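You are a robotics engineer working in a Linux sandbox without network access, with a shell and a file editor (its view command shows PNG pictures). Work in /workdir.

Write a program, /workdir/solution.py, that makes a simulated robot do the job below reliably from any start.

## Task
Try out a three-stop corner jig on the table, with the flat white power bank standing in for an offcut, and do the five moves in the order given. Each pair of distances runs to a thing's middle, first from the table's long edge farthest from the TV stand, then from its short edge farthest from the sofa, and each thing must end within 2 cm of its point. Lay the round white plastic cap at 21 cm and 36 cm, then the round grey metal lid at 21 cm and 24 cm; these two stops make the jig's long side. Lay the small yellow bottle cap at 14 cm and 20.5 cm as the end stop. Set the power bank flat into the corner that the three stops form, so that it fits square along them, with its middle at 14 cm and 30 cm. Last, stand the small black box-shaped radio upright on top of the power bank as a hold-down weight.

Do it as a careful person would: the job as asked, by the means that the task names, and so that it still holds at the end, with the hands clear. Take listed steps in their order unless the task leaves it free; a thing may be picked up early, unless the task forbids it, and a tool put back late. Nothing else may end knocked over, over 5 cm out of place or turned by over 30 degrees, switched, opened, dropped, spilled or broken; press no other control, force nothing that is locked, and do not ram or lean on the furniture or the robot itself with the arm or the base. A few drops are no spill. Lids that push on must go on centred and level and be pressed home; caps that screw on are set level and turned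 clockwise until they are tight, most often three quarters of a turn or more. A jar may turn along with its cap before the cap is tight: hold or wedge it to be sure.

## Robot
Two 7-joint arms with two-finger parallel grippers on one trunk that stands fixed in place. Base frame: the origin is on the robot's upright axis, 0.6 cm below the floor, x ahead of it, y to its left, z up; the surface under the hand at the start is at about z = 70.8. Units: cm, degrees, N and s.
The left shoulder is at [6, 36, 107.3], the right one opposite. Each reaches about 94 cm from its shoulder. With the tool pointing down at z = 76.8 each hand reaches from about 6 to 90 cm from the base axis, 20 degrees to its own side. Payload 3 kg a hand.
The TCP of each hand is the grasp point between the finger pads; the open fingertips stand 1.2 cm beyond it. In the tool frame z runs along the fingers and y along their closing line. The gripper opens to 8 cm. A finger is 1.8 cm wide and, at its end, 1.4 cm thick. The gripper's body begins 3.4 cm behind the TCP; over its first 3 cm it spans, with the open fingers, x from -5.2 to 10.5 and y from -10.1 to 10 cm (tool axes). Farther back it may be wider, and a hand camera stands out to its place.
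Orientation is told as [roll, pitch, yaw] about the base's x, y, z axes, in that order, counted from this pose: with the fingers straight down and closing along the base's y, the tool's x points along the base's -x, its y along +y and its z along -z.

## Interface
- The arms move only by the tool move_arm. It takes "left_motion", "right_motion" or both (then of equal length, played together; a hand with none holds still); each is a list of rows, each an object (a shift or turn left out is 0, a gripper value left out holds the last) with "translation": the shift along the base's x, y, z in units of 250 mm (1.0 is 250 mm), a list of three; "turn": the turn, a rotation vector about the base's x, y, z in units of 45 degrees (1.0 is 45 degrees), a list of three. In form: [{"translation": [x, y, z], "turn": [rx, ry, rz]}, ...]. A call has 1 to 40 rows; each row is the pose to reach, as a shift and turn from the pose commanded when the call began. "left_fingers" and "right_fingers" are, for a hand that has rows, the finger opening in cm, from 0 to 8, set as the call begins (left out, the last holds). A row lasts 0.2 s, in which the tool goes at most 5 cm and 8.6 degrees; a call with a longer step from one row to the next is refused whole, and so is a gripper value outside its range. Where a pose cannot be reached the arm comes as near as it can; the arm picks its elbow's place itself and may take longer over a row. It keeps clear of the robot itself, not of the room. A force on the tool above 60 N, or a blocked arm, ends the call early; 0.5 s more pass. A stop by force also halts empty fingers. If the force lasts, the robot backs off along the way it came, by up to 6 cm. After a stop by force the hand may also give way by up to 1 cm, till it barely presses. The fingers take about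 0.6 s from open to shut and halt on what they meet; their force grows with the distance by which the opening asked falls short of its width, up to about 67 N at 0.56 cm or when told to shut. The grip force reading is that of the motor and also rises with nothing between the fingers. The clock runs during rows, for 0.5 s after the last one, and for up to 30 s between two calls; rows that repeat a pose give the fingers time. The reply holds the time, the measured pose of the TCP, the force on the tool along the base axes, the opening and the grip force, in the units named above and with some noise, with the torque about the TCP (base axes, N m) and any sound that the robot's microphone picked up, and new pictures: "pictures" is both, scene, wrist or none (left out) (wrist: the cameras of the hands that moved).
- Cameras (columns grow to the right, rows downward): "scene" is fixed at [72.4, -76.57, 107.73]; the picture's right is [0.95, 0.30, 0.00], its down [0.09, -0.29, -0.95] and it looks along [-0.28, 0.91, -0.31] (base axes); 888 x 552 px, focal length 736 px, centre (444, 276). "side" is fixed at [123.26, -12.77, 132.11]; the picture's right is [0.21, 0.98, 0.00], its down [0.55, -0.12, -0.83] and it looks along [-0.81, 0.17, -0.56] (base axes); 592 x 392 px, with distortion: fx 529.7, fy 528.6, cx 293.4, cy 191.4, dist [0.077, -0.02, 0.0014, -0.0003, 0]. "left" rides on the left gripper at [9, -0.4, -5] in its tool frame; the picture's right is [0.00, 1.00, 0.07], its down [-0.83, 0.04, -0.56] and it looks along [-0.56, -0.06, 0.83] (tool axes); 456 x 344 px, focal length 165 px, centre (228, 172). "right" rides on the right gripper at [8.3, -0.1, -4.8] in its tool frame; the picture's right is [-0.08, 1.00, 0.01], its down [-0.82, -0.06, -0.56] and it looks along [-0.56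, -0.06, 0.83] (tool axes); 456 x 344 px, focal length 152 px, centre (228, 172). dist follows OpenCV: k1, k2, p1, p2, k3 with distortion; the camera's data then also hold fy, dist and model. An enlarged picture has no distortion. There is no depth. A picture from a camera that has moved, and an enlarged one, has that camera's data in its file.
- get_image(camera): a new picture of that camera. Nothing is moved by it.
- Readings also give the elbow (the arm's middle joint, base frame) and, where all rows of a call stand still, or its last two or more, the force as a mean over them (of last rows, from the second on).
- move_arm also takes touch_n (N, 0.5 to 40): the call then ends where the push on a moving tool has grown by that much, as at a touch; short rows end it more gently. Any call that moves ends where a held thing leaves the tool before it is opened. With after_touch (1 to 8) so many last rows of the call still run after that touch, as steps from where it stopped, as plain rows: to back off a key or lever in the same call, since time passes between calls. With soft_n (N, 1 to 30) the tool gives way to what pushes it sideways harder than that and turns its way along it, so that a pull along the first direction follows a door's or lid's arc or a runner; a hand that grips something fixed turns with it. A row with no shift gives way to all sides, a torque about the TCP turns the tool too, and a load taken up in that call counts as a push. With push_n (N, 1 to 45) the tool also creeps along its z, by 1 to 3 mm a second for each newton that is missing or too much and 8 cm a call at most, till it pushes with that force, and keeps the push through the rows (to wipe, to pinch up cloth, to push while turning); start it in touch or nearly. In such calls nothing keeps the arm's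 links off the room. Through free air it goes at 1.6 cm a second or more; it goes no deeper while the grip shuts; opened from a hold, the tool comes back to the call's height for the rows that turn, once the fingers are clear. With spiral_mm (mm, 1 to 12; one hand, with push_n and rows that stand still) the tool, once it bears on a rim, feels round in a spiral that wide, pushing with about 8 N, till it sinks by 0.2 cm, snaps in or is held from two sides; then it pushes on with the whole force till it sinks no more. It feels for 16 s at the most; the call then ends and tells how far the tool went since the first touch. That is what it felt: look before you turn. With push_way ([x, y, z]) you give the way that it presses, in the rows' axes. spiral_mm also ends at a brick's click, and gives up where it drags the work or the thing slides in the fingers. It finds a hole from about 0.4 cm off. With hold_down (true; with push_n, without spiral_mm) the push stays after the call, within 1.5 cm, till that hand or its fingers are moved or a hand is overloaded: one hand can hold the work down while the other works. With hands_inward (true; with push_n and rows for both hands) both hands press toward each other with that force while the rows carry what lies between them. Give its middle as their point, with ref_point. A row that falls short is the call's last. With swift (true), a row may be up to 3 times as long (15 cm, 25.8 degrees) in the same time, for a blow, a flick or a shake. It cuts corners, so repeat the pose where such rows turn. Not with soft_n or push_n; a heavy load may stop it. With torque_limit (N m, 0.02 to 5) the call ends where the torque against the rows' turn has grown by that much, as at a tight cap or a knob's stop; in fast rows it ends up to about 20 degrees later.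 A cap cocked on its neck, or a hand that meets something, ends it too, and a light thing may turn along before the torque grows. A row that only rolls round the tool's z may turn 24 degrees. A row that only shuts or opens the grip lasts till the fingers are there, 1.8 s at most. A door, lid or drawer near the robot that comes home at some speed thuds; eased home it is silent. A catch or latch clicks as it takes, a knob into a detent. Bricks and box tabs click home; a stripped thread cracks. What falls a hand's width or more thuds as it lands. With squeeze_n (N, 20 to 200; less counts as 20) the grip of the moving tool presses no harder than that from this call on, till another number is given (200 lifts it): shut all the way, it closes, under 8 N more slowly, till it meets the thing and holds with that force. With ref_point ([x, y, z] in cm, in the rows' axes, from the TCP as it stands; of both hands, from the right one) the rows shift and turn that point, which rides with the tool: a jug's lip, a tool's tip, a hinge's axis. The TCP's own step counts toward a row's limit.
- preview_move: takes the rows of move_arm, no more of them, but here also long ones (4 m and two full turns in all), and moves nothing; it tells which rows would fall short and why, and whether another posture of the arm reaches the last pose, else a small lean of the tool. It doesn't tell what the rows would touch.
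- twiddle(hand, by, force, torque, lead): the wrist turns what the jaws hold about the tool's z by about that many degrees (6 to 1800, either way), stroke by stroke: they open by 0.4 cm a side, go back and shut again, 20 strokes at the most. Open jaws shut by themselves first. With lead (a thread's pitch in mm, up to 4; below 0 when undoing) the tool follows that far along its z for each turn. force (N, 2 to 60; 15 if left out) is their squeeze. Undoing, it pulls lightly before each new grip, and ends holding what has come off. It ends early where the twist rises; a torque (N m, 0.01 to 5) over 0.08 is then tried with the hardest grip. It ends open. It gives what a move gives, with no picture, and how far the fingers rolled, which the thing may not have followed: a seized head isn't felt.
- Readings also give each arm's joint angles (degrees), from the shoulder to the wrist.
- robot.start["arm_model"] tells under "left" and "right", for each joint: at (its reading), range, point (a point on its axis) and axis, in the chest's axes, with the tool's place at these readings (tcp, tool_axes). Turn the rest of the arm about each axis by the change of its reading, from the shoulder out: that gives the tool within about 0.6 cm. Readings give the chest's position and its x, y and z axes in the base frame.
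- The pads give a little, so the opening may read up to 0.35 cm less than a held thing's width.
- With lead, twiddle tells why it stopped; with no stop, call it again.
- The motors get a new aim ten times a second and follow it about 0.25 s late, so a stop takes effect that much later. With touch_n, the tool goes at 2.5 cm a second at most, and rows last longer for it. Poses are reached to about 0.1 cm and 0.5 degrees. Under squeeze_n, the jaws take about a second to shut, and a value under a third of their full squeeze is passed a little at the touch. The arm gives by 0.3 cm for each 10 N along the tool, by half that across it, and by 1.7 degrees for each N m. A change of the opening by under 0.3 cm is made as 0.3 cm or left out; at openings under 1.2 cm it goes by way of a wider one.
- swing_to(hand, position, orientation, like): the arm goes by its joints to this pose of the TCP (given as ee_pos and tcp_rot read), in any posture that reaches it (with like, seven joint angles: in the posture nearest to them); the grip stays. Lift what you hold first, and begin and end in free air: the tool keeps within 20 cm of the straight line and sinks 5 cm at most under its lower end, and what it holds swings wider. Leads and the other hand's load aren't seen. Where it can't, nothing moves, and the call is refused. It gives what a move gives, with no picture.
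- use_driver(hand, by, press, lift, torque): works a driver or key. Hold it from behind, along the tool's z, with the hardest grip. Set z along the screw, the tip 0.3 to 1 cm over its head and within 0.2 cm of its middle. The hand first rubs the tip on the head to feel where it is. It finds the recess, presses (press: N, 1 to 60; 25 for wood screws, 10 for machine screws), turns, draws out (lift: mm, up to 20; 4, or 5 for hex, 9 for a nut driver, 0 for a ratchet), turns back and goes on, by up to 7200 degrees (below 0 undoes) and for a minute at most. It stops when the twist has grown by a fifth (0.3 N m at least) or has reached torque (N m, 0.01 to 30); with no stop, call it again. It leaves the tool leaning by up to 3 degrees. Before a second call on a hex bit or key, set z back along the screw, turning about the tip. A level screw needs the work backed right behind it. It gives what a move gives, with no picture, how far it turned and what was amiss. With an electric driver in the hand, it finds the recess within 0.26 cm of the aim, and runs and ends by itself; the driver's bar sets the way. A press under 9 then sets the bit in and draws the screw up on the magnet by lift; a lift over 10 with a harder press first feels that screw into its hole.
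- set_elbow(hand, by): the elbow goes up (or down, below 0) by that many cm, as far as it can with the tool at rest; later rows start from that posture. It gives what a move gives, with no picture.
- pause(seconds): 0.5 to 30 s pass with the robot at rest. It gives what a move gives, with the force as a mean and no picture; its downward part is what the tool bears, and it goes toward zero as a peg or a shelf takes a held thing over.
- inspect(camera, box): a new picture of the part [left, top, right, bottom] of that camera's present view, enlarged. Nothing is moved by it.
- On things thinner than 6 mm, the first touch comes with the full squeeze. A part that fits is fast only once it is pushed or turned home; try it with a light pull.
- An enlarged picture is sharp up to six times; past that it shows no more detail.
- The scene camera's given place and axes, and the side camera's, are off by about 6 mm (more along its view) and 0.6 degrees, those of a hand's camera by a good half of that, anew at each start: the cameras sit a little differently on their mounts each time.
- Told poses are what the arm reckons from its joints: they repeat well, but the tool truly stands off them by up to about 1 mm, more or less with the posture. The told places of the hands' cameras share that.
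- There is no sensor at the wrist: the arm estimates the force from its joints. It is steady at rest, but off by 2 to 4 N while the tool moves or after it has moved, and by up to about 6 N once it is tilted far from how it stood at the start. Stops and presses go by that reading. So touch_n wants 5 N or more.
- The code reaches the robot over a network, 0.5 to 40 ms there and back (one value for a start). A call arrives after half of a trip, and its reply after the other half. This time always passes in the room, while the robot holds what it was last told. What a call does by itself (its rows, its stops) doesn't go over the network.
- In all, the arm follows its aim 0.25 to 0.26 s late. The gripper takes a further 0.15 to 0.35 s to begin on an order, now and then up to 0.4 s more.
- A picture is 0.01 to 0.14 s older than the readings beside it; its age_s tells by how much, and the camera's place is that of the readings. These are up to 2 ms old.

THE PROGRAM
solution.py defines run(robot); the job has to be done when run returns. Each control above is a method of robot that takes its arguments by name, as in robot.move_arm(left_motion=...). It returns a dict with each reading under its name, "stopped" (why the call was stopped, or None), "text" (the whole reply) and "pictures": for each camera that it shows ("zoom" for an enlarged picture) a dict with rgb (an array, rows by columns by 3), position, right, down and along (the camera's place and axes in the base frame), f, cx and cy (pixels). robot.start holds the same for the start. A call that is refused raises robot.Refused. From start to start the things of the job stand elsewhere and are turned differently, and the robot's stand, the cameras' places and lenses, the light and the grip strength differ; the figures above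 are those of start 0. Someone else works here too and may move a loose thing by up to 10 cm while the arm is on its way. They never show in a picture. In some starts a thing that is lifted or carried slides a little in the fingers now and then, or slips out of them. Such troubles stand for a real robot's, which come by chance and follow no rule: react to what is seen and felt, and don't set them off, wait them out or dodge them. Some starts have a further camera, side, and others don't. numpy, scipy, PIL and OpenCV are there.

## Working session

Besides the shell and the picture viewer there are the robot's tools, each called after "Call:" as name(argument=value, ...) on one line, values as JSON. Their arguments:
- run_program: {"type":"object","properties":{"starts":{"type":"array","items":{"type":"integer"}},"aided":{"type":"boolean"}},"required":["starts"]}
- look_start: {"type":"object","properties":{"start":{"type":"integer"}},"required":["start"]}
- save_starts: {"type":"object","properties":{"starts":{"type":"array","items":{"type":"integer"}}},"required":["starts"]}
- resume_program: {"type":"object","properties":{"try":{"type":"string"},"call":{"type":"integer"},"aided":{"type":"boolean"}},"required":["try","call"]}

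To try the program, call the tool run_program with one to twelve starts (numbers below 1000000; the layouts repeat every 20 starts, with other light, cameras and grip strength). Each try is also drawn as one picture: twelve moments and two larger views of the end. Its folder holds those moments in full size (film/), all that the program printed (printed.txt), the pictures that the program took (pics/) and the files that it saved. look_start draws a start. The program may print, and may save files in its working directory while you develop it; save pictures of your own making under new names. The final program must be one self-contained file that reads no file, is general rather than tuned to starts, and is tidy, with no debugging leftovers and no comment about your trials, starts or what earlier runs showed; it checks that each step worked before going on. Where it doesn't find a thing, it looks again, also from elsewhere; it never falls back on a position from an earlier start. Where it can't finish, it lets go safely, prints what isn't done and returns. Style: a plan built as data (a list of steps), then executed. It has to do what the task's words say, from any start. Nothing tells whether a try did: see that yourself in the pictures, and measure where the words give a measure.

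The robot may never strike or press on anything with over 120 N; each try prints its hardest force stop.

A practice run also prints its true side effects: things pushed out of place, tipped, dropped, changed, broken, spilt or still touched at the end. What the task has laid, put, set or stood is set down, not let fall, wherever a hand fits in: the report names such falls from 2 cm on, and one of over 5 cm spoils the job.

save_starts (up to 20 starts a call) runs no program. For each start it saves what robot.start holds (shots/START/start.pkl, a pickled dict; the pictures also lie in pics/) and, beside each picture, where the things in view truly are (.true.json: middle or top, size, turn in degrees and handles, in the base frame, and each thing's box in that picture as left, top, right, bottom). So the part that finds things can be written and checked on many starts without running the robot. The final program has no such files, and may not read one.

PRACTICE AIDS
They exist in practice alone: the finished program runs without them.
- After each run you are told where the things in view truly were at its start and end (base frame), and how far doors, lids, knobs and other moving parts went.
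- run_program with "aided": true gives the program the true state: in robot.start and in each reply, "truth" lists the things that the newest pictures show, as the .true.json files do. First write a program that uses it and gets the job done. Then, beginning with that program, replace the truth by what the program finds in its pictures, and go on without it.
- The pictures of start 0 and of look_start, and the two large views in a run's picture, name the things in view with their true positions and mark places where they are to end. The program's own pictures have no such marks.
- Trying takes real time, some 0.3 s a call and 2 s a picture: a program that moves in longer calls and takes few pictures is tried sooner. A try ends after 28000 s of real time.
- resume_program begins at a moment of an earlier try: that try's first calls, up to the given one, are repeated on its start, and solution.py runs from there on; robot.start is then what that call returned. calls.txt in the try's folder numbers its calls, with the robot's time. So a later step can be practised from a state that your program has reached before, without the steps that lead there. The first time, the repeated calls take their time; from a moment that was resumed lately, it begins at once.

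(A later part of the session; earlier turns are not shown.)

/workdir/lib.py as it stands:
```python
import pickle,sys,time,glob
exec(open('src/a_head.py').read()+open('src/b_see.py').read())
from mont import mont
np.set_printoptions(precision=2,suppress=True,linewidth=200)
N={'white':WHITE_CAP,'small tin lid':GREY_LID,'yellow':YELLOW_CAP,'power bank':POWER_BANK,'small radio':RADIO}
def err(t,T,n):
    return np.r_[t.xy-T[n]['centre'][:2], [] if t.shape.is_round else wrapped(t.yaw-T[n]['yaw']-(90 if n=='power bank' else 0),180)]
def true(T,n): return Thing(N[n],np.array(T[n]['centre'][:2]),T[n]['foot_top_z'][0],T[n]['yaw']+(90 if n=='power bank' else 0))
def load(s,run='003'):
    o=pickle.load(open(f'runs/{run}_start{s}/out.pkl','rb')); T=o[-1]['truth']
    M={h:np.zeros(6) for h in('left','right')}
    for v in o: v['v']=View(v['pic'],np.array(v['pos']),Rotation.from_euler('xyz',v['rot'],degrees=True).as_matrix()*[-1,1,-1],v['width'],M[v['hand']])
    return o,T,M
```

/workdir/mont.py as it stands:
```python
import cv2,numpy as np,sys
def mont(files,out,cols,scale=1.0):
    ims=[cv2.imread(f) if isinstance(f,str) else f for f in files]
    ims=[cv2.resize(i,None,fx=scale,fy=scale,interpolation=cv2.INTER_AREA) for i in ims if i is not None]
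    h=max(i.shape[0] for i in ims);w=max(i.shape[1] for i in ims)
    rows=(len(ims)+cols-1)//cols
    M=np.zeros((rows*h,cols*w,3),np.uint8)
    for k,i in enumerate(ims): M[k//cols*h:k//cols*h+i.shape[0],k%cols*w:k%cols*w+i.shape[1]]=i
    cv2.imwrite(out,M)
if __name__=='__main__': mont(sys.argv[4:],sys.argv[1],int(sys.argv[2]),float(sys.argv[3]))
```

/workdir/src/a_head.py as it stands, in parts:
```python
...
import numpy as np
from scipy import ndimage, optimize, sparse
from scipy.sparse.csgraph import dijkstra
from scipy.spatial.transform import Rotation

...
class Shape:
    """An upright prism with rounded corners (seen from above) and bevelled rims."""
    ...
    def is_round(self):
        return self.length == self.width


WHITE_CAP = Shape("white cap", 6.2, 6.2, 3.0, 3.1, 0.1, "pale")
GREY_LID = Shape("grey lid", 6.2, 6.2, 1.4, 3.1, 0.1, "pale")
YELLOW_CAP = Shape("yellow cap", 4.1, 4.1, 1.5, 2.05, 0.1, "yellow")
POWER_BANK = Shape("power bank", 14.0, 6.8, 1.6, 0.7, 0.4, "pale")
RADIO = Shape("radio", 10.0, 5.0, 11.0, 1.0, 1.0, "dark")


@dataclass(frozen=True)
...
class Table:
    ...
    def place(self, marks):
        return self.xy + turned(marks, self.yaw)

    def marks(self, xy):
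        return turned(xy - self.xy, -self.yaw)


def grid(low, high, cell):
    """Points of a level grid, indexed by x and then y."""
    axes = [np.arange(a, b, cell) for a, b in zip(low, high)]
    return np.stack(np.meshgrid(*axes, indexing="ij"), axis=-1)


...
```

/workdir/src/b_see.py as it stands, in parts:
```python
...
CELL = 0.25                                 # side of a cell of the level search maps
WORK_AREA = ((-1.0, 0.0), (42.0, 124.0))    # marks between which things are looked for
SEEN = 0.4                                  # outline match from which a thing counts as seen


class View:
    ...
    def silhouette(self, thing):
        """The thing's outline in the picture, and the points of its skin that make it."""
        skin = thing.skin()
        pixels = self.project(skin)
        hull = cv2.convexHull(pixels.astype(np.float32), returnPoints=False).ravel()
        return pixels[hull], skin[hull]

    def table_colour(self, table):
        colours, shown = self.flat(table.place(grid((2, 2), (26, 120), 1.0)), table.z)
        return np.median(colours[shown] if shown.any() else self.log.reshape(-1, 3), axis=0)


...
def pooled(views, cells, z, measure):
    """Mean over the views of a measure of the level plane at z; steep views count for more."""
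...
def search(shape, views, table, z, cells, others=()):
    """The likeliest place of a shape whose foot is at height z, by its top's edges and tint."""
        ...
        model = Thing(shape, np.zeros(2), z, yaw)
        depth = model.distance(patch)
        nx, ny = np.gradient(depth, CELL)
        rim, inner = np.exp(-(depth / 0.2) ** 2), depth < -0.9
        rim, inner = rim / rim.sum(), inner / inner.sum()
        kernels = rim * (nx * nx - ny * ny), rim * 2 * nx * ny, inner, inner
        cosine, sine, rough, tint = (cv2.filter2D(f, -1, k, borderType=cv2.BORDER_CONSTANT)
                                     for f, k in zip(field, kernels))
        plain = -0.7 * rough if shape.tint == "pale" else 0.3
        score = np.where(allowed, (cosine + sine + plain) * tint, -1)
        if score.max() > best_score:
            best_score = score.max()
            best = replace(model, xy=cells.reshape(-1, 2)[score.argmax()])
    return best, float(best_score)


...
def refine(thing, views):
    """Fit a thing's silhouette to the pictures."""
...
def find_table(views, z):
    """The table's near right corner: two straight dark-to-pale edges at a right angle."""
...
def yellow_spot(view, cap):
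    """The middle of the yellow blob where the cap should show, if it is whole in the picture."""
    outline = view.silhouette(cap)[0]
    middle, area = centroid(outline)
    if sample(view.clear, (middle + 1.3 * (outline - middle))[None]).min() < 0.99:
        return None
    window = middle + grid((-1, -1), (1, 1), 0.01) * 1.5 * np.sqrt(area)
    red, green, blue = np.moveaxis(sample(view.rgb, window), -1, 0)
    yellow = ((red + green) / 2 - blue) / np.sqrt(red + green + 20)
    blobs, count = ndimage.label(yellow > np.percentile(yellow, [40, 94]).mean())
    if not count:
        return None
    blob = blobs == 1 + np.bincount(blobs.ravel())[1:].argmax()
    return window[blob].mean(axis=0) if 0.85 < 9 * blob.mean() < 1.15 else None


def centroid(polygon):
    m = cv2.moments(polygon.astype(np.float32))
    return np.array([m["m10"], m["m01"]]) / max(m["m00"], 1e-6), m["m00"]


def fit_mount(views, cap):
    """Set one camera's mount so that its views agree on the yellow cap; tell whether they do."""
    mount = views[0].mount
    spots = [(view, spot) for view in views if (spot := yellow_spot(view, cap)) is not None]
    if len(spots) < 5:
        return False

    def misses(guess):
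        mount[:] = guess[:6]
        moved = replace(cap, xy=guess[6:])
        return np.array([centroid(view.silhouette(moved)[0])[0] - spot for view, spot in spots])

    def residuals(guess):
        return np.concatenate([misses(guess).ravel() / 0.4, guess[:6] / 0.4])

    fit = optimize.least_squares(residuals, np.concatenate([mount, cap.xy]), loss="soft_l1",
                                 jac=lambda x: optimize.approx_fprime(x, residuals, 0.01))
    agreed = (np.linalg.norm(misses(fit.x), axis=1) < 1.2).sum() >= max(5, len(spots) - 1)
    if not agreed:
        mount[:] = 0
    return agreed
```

View /workdir/v/a.png

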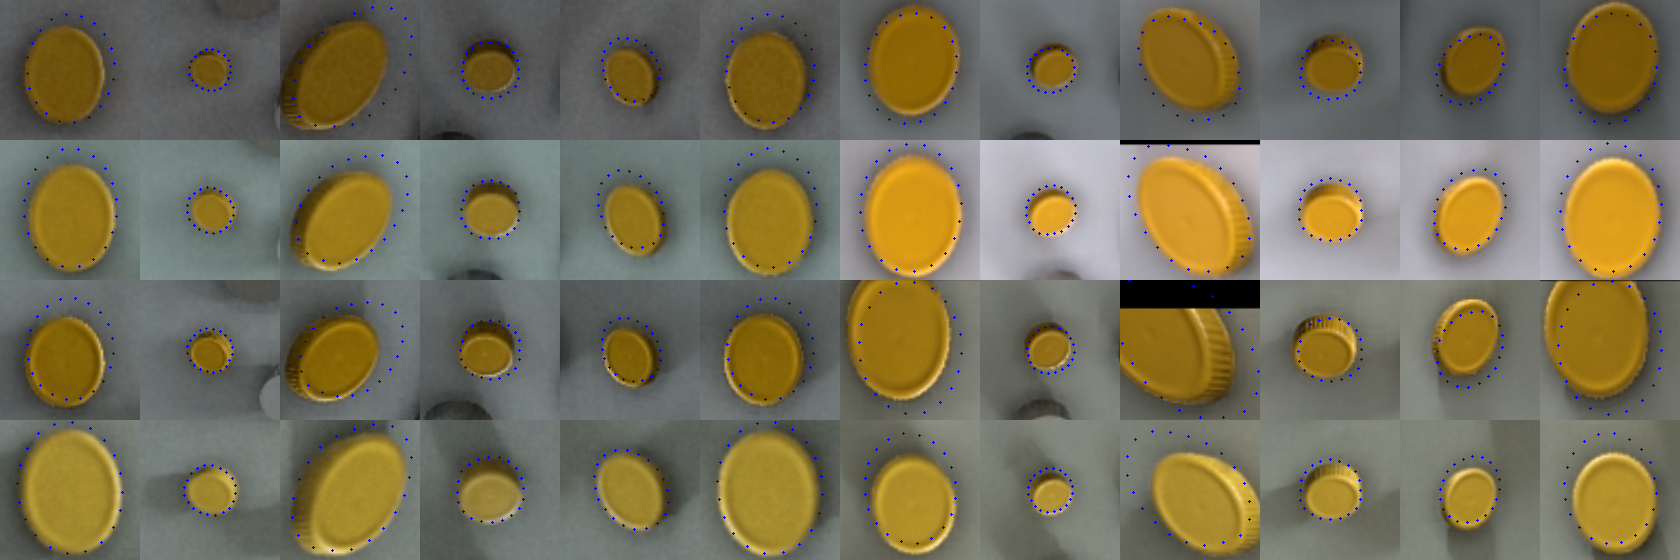

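```bash
cd /workdir; python3 - <<'E'
s=open('src/b_see.py').read()
s=s.replace("yellow = ((red + green) / 2 - blue) / np.sqrt(red + green + 20)","yellow = (red + green - 2 * blue) / (red + green + 20)")
s=s.replace("0.85 < 9 * blob.mean() < 1.15","0.7 < 9 * blob.mean() < 1.3")
s=s.replace("    return window[blob]","    AR.append(9*blob.mean())\n    return window[blob]")
open('src/b_see.py','w').write(s)
s=open('src/a_head.py').read()
s=s.replace('4.1, 4.1, 1.5, 2.05, 0.1','4.0, 4.0, 1.5, 2.0, 0.15')
open('src/a_head.py','w').write(s)
E
cat > t2.py <<'E'
import lib
from lib import *
for s in range(10):
    o,T,M=load(s); y=true(T,'yellow')
    for h in M:
        vs=[v['v'] for v in o if v['tag']=='cal' and v['hand']==h]
        lib.AR=[]
        ok=fit_mount(vs,y); yy,_=refine(y,vs);lib.AR=[]
        vs=[v['v'] for v in o if v['tag'] in('cal','survey') and v['hand']==h]
        r=np.array([np.linalg.norm(centroid(v.silhouette(yy)[0])[0]-sp) if (sp:=yellow_spot(v,yy)) is not None else -1 for v in vs])
        print(s,h[0],int(ok),M[h],err(yy,T,'yellow'),r.round(1),np.array(lib.AR[-6:]),*[err(refine(true(T,v['tag'][:-1]),[v['v']])[0],T,v['tag'][:-1])[:2] for v in o if v['hand']==h and v['tag'] in('white9','small tin lid9','power bank0','small radio0')])
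E
python3 t2.py; sed -i '/AR.append/d' src/b_see.py
```

```text
0 l 1 [-0.07  0.22  0.1  -0.32 -0.15  0.06] [-0.02 -0.04] [0.7 0.6 0.9 1.  0.9 0.4 0.7 0.7 0.5 0.9] [0.97 0.94 1.01 0.97 0.98 1.  ] [0.09 0.09] [-0.02  0.04]
0 r 1 [ 0.16  0.18 -0.91 -0.1   0.02  0.45] [-0.15 -0.05] [0.3 0.2 0.7 0.3 0.7 0.5 0.8 0.3 0.6 0.8] [0.98 0.97 0.97 0.95 0.96 0.97] [-0.1   0.11] [-0.01 -0.02]
1 l 1 [-0.24 -0.12  0.36  0.01  0.08 -0.23] [-0.04  0.11] [ 0.3  0.5 -1.  -1.   0.5  0.   0.2  0.2  0.1  0.7] [0.99 0.97 1.03 1.   1.   0.99] [-0.04  0.04] [-0.03  0.06]
1 r 1 [ 0.18  0.1  -0.32 -0.13  0.02  0.08] [-0.1  -0.09] [ 0.2  0.1  0.3  0.2  1.1  0.4 -1.   0.5  0.6  1.3] [0.96 0.99 1.01 0.95 0.97 0.98] [ 0.03 -0.04] [-0.02 -0.06]
2 l 0 [0. 0. 0. 0. 0. 0.] [0.12 0.01] [ 1.7  1.7 -1.  -1.  -1.   0.7 -1.   0.9  4.  -1. ] [0.98 0.95 0.94 0.96 0.94] [ 0.17 -0.27] [-0.04 -0.36]
2 r 1 [ 0.03  0.13 -0.78  0.11  0.   -0.18] [-0.07 -0.01] [0.2 0.3 0.2 0.3 1.  0.4 1.  0.2 0.7 0.9] [0.98 0.98 0.97 0.94 0.96 0.98] [-0.04  0.09] [0.06 0.01]
3 l 1 [-0.23  0.16  0.09  0.05  0.13 -0.08] [0.   0.02] [ 0.7  0.8 -1.  -1.   0.3  0.5  0.4  0.3  0.2  0.4] [0.99 0.98 1.03 1.04 1.01 1.  ] [ 0.12 -0.04] [ 0.04 -0.08]
3 r 1 [ 0.01 -0.1  -0.59 -0.02 -0.26  0.36] [0.02 0.05] [0.3 0.2 1.  0.8 0.4 0.1 0.8 0.4 0.2 0.6] [0.99 1.03 0.99 0.98 0.98 0.99] [0.06 0.01] [ 0.1  -0.05]
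4 l 1 [ 0.09 -0.04 -0.19 -0.25  0.07 -0.12] [-0.07  0.07] [ 0.3  0.1 -1.  -1.   0.4  0.2  0.2  0.1  0.1  0.3] [0.98 0.95 1.02 0.97 0.97 0.99] [-0.03  0.01] [-0.02  0.01]
4 r 0 [0. 0. 0. 0. 0. 0.] [0.19 0.05] [ 1.5  0.9  2.4  2.7 -1.   1.1  6.3  0.8  7.3 -1. ] [0.93 0.9  0.95 0.89 0.9  0.9 ] [0.45 0.36] [0.45 0.34]
5 l 1 [ 0.37  0.15 -1.1   0.05  0.25  0.08] [-0.   -0.07] [ 0.6  0.8 -1.  -1.   1.2  0.3  1.   0.6  0.8  0.8] [0.99 0.96 1.04 1.   1.01 1.01] [0.21 0.09] [ 0.05 -0.02]
5 r 1 [ 0.33 -0.15 -0.15  0.18 -0.31  0.1 ] [-0.02 -0.08] [0.3 0.7 0.5 0.6 0.8 0.6 0.8 0.3 0.4 0.9] [0.99 0.99 0.96 0.94 0.97 0.99] [ 0.07 -0.03] [ 0.1 -0. ]
6 l 1 [-0.17 -0.17  0.01  0.13  0.01  0.39] [ 0.06 -0.  ] [ 0.6  0.4 -1.  -1.   0.4  0.2  0.4  0.2  0.3  0.6] [0.98 0.94 1.   0.96 0.96 0.98] [0.02 0.01] [-0.05  0.07]
6 r 1 [ 0.24  0.36 -0.06  0.08 -0.14  0.03] [ 0.04 -0.  ] [0.3 0.1 0.3 0.6 0.1 0.  0.2 0.2 0.2 0.3] [0.98 0.93 0.97 0.92 0.94 0.97] [-0.01 -0.05] [-0.03  0.05]
7 l 0 [0. 0. 0. 0. 0. 0.] [-0.2  -0.73] [ 1.6  0.2 -1.  -1.  -1.   0.8 -1.   3.9 11.6 -1. ] [1.06 1.03 0.96 1.07 1.13 1.57] [-0.52  0.46] [-0.55 -0.11]
7 r 1 [ 0.33  0.03 -0.92  0.07 -0.14  0.11] [ 0.03 -0.11] [0.2 0.3 0.4 0.3 0.8 0.5 0.6 0.4 0.4 0.8] [0.99 1.02 0.97 0.95 0.97 0.98] [0.09 0.05] [0.05 0.01]
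8 l 1 [-0.14  0.12 -0.59  0.01 -0.37  0.27] [-0.    0.04] [ 1.   0.9 -1.  -1.   0.5  0.1  0.5  0.1  0.2  0.4] [1.01 0.97 1.03 0.99 0.99 1.01] [0.1  0.03] [-0.07  0.04]
8 r 1 [ 0.   -0.07 -0.08 -0.16  0.05 -0.2 ] [ 0.03 -0.02] [0.3 0.1 0.3 0.4 0.1 0.1 0.1 0.3 0.2 0.2] [1.   1.   1.   0.98 0.98 1.01] [ 0.04 -0.03] [ 0.02 -0.1 ]
9 l 1 [-0.1  -0.06 -0.79  0.2  -0.04 -0.1 ] [ 0.06 -0.  ] [ 0.8  0.6 -1.  -1.   0.7  0.2  0.4  0.2  0.5  0.7] [1.   0.99 1.04 1.02 1.01 1.01] [ 0.06 -0.01] [0.09 0.02]
9 r 0 [0. 0. 0. 0. 0. 0.] [0.12 0.04] [ 0.5  0.6  1.8  1.2 -1.   0.5 -1.   0.8  2.4 -1. ] [0.96 1.06 0.99 1.03 0.96 0.98] [0.17 0.11] [ 0.16 -0.01]
```

```bash
cd /workdir; cat > t2.py <<'E'
import lib
from lib import *
for s in range(10):
    o,T,M=load(s); y=true(T,'yellow')
    for h in M:
        vs=[v['v'] for v in o if v['tag'] in('cal','survey') and v['hand']==h]
        f0=vs[0].f; line=f'{s} {h[0]}'
        for sf in(0.001,2):
          x=np.r_[np.zeros(7),y.xy]
          for it in range(2):
            spots=[(v,sp) for v in vs if (sp:=yellow_spot(v,y)) is not None]
            def mis(g):
                M[h][:]=g[:6]
                for v in vs: v.f=f0*(1+g[6]/100)
                return np.array([centroid(v.silhouette(replace(y,xy=g[7:]))[0])[0]-sp for v,sp in spots])
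            res=lambda g:np.r_[mis(g).ravel()/0.3,g[:7]/[.5,.5,1,.5,.5,.5,sf]]
            x=optimize.least_squares(res,x,jac=lambda x: optimize.approx_fprime(x,res,0.01)).x
          line+=f' | {len(spots)} {x[:7]} {x[7:]-y.xy} {np.sqrt((mis(x)**2).mean()):.2f}'
        print(line)
E
python3 t2.py
```

```text
0 l | 10 [-0.04  0.25  0.11 -0.24 -0.24  0.11 -0.  ] [0.01 0.04] 0.11 | 10 [-0.06  0.23  0.15 -0.28 -0.2   0.12 -0.2 ] [0.01 0.04] 0.11
0 r | 10 [ 0.09  0.16 -0.93 -0.17  0.12  0.6  -0.  ] [-0.12  0.02] 0.11 | 10 [ 0.11  0.14 -0.88 -0.21  0.08  0.58 -0.27] [-0.11  0.02] 0.11
1 l | 8 [-0.19 -0.14  0.35 -0.04 -0.04 -0.31 -0.  ] [-0.04  0.07] 0.15 | 8 [-0.22 -0.16  0.4  -0.11  0.02 -0.29 -0.39] [-0.04  0.07] 0.12
1 r | 10 [ 0.15  0.11 -0.35 -0.17  0.09  0.15  0.  ] [-0.08  0.02] 0.08 | 10 [ 0.15  0.11 -0.36 -0.16  0.1   0.15  0.05] [-0.08  0.02] 0.09
2 l | 7 [-0.11 -0.11 -0.32  0.09 -0.07  0.13 -0.  ] [-0.03 -0.02] 0.14 | 5 [-0.14 -0.27 -0.18 -0.15 -0.    0.15 -0.61] [-0.05  0.01] 0.09
2 r | 10 [ 0.02  0.15 -0.78  0.15  0.03 -0.19 -0.  ] [-0.04  0.08] 0.11 | 10 [ 0.03  0.14 -0.77  0.13  0.02 -0.19 -0.07] [-0.04  0.08] 0.12
3 l | 8 [-0.26  0.23  0.11  0.24  0.16  0.05 -0.  ] [0.03 0.  ] 0.14 | 8 [-0.26  0.23  0.11  0.24  0.16  0.05 -0.02] [ 0.03 -0.  ] 0.14
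3 r | 10 [-0.06 -0.09 -0.6  -0.01 -0.14  0.47 -0.  ] [-0.02  0.01] 0.16 | 10 [-0.02 -0.15 -0.51 -0.14 -0.22  0.45 -0.58] [-0.01  0.01] 0.13
4 l | 8 [ 0.11 -0.03 -0.19 -0.22  0.04 -0.12 -0.  ] [-0.07  0.05] 0.14 | 8 [ 0.1  -0.03 -0.18 -0.24  0.05 -0.12 -0.06] [-0.07  0.05] 0.14
4 r | 10 [ 0.01 -0.09 -0.58  0.28  0.17 -0.   -0.  ] [-0.04  0.05] 0.16 | 10 [ 0.02 -0.1  -0.55  0.25  0.15 -0.01 -0.16] [-0.04  0.05] 0.16
5 l | 8 [ 0.37  0.16 -1.1   0.09  0.23  0.15  0.  ] [0.04 0.01] 0.14 | 8 [ 0.37  0.17 -1.12  0.11  0.22  0.14  0.09] [0.03 0.01] 0.14
5 r | 10 [ 0.33 -0.09 -0.13  0.33 -0.29  0.04 -0.  ] [ 0.02 -0.01] 0.15 | 10 [ 0.34 -0.11 -0.1   0.31 -0.31  0.03 -0.14] [ 0.02 -0.01] 0.14
6 l | 8 [-0.18 -0.15  0.02  0.2  -0.01  0.46 -0.  ] [0.08 0.01] 0.17 | 8 [-0.18 -0.15  0.03  0.2  -0.    0.46 -0.04] [0.08 0.01] 0.17
6 r | 10 [ 0.25  0.38 -0.05  0.14 -0.15 -0.05 -0.  ] [0.05 0.01] 0.13 | 10 [ 0.27  0.36 -0.01  0.1  -0.19 -0.05 -0.2 ] [0.05 0.01] 0.13
7 l | 5 [ 0.38  0.04  0.52 -0.39  0.06  0.28 -0.  ] [0.06 0.03] 0.08 | 5 [ 0.37  0.03  0.56 -0.4   0.07  0.28 -0.14] [0.06 0.03] 0.08
7 r | 10 [ 0.28  0.04 -0.94  0.09 -0.02  0.16 -0.  ] [ 0.07 -0.05] 0.13 | 10 [ 0.31  0.01 -0.85  0.04 -0.08  0.14 -0.41] [ 0.07 -0.05] 0.11
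8 l | 8 [-0.19  0.15 -0.54  0.13 -0.28  0.4  -0.  ] [0.01 0.01] 0.17 | 8 [-0.19  0.15 -0.53  0.13 -0.28  0.4  -0.01] [0.01 0.01] 0.17
8 r | 10 [-0.02 -0.06 -0.07 -0.13  0.11 -0.18 -0.  ] [ 0.03 -0.02] 0.13 | 10 [-0.01 -0.08 -0.03 -0.18  0.07 -0.19 -0.25] [ 0.03 -0.02] 0.12
9 l | 8 [-0.01 -0.03 -0.79  0.26 -0.26 -0.12 -0.  ] [ 0.03 -0.05] 0.17 | 8 [-0.07 -0.07 -0.67  0.18 -0.15 -0.1  -0.69] [ 0.04 -0.05] 0.11
9 r | 7 [ 0.16  0.17 -0.23  0.32 -0.17 -0.52  0.  ] [0.08 0.  ] 0.13 | 7 [ 0.15  0.18 -0.25  0.32 -0.16 -0.52  0.09] [0.08 0.  ] 0.13
```

```bash
cd /workdir; python3 - <<'E'
s=open('src/b_see.py').read()
i=s.index('def fit_mount')
s=s[:i]+'''def fit_mount(views, cap):
    """Set one camera's mount so that its views agree on the yellow cap; tell whether they do."""
    def misses(guess):
        mount[:] = guess[:6]
        moved = replace(cap, xy=guess[6:])
        return np.array([centroid(view.silhouette(moved)[0])[0] - spot for view, spot in spots])

    def residuals(guess):
        return np.concatenate([misses(guess).ravel() / 0.3, guess[:6] / MOUNT_PLAY])

    mount = views[0].mount
    spots = [(view, spot) for view in views if (spot := yellow_spot(view, cap)) is not None]
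    while len(spots) >= 5:
        fit = optimize.least_squares(residuals, np.concatenate([np.zeros(6), cap.xy]),
                                     jac=lambda x: optimize.approx_fprime(x, residuals, 0.01))
        errors = np.linalg.norm(misses(fit.x), axis=1)
        if errors.max() < 0.6 and (np.abs(mount) < 3 * MOUNT_PLAY).all():
            return True
        del spots[errors.argmax()]
    mount[:] = 0
    return False


class Clutter:
    """Low coloured things on the table (sponge, cloth, trays), as one obstacle."""

    def __init__(self, views, table, things):
        def coloured(view, colours):
            return np.ptp(colours - view.table_colour(table), axis=-1, keepdims=True) > 0.3

        taken = pooled(views, ROOM_CELLS, table.z + 2, coloured)[..., 0] > 0.55
        taken &= (table.marks(ROOM_CELLS) > 3).all(axis=-1)
        for thing in things:
            taken &= thing.distance(ROOM_CELLS) > 1
        taken = ndimage.binary_opening(taken, iterations=2)
        self.gaps, self.top = ndimage.distance_transform_edt(~taken) * CELL, table.z + 3.3

    def distance(self, xy):
        index = np.moveaxis((xy - ROOM_CELLS[0, 0]) / CELL, -1, 0)
        return ndimage.map_coordinates(self.gaps, index, order=1, mode="nearest")


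def find_glasses(views, table, things):
    """The drinking glasses that stand in the work area, found by their rims."""
    glasses = []
    for _ in range(4):
        keep_off = [*things, *(replace(g, shape=GLASS.grown(2.5)) for g in glasses)]
        glass, score = search(GLASS, views, table, table.z, ROOM_CELLS, keep_off)
        if score < 0.1:
            break
        glasses.append(glass)
    return glasses


'''
s=s.replace('''SEEN = 0.4                                  # outline match from which a thing counts as seen
''','''ROOM_CELLS = grid((20, -68), (96, 78), CELL)
SEEN = 0.42                                 # outline match from which a thing counts as seen
MOUNT_PLAY = np.array([0.5, 0.5, 1.0, 0.5, 0.5, 0.5])   # usual error of a camera's place and axes
''').replace('(42.0, 124.0)','(45.0, 124.0)')
open('src/b_see.py','w').write(s)
s=open('src/a_head.py').read()
s=s.replace('''        return self.length == self.width
''','''        return self.length == self.width

    def grown(self, by):
        return replace(self, length=self.length + 2 * by, width=self.width + 2 * by,
                       corner=self.corner + by)
''').replace('''1.0, 1.0, "dark")
''','''1.0, 1.0, "dark")
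GLASS = Shape("glass", 7.8, 7.8, 8.5, 3.9, 0.0, "clear")
''').replace("from scipy import ndimage, optimize, sparse\nfrom scipy.sparse.csgraph import dijkstra\n","from scipy import ndimage, optimize\n")
open('src/a_head.py','w').write(s)
s=open('src/b_see.py').read()
s=s.replace('''        plain = -0.7 * rough if shape.tint == "pale" else 0.3
''','''        plain = {"pale": -0.7 * rough, "clear": 0.0}.get(shape.tint, 0.3)
''')
open('src/b_see.py','w').write(s)
E
cat > t2.py <<'E'
from lib import *
ims=[]
for s in sys.argv[2:]:
    o,T,M=load(s); y=true(T,'yellow'); z=y.z
    ok=[fit_mount([v['v'] for v in o if v['tag'] in('cal','survey') and v['hand']==h],y) for h in M]
    sv=[v['v'] for v in o if v['tag']=='survey']
    tb,m=find_table(sv,z); th=[true(T,n) for n in N]
    line=f"{s} {ok} {tb.place((45.5,62.05))-T['table']['top'][:2]} {tb.yaw-T['table']['yaw']-90:.1f} m {np.array([refine(t,sv)[1] for t in th])}"
    gl=[]
    for k in range(4):
        g,sc=search(GLASS,sv,tb,z,ROOM_CELLS,th+[replace(g,shape=GLASS.grown(2.5)) for g in gl]); gl.append(g); line+=f' {g.xy}{sc:.2f}'
    print(line)
    c=Clutter(sv,tb,th)
    im=np.clip(np.exp(pooled(sv,ROOM_CELLS,z+2,lambda v,c:c-v.table_colour(tb)))*140,0,255).astype(np.uint8)[...,::-1].copy()
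    im[(c.gaps>0)&(c.gaps<0.4)]=(0,0,255)
    for g in gl: im[abs(g.distance(ROOM_CELLS))<0.15]=(0,255,0)
    ims.append(im)
mont(ims,sys.argv[1],3)
E
python3 t2.py v/a.png 0 2 4 5 6 7 > /tmp/a & python3 t2.py v/b.png 1 3 8 9 >/tmp/b; wait; cat /tmp/a /tmp/b
```

```text
0 [True, True] [-0.    0.16] -0.0 m [0.71 0.56 0.87 0.65 0.82] [79.5   2.25]0.25 [83.  -9.5]0.23 [50.5  59.75]0.16 [71.5  41.25]0.13
2 [True, True] [-0.11  0.1 ] 0.5 m [0.64 0.67 0.88 0.63 0.82] [78.25 -9.  ]0.27 [36.75 60.75]0.18 [75.    2.25]0.17 [ 74.5  -17.25]0.13
4 [True, True] [-0.06 -0.07] -0.5 m [0.71 0.73 0.84 0.69 0.82] [ 75.75 -15.25]0.30 [ 33.25 -52.25]0.23 [73.25 -5.  ]0.20 [47.5 58. ]0.16
5 [True, True] [ 0.03 -0.08] 0.2 m [0.73 0.57 0.82 0.69 0.83] [76.5   5.25]0.26 [81.   -4.75]0.21 [70.5 45. ]0.14 [47.   63.25]0.14
6 [True, True] [-0.14  0.04] 0.1 m [0.69 0.67 0.86 0.72 0.77] [73.75  7.5 ]0.26 [70.25 -3.  ]0.19 [41.25 36.25]0.13 [41.25  4.25]0.13
7 [True, True] [0.04 0.02] 0.4 m [0.71 0.66 0.83 0.65 0.68] [72.5 -8. ]0.41 [69.5   3.25]0.33 [37.25 61.5 ]0.14 [41.75  1.  ]0.13
1 [True, True] [0.01 0.08] -0.0 m [0.73 0.52 0.78 0.68 0.75] [81.75 -8.  ]0.19 [82.25  2.75]0.19 [73.5  42.75]0.17 [72.75 33.75]0.15
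3 [True, True] [ 0.1  -0.03] -0.5 m [0.71 0.55 0.81 0.75 0.77] [70.25 11.  ]0.41 [71.25 -0.25]0.32 [40.25  7.  ]0.15 [33.75 66.5 ]0.14
8 [True, True] [0.05 0.07] 0.1 m [0.76 0.6  0.85 0.74 0.76] [72.75 -9.25]0.35 [76.5   0.75]0.20 [34.75 -7.75]0.13 [44. 60.]0.12
9 [True, True] [-0.02  0.08] -0.2 m [0.71 0.59 0.78 0.65 0.78] [77.5   0.75]0.18 [ 38.25 -48.5 ]0.17 [ 82.25 -10.25]0.17 [74.75 40.5 ]0.17
```

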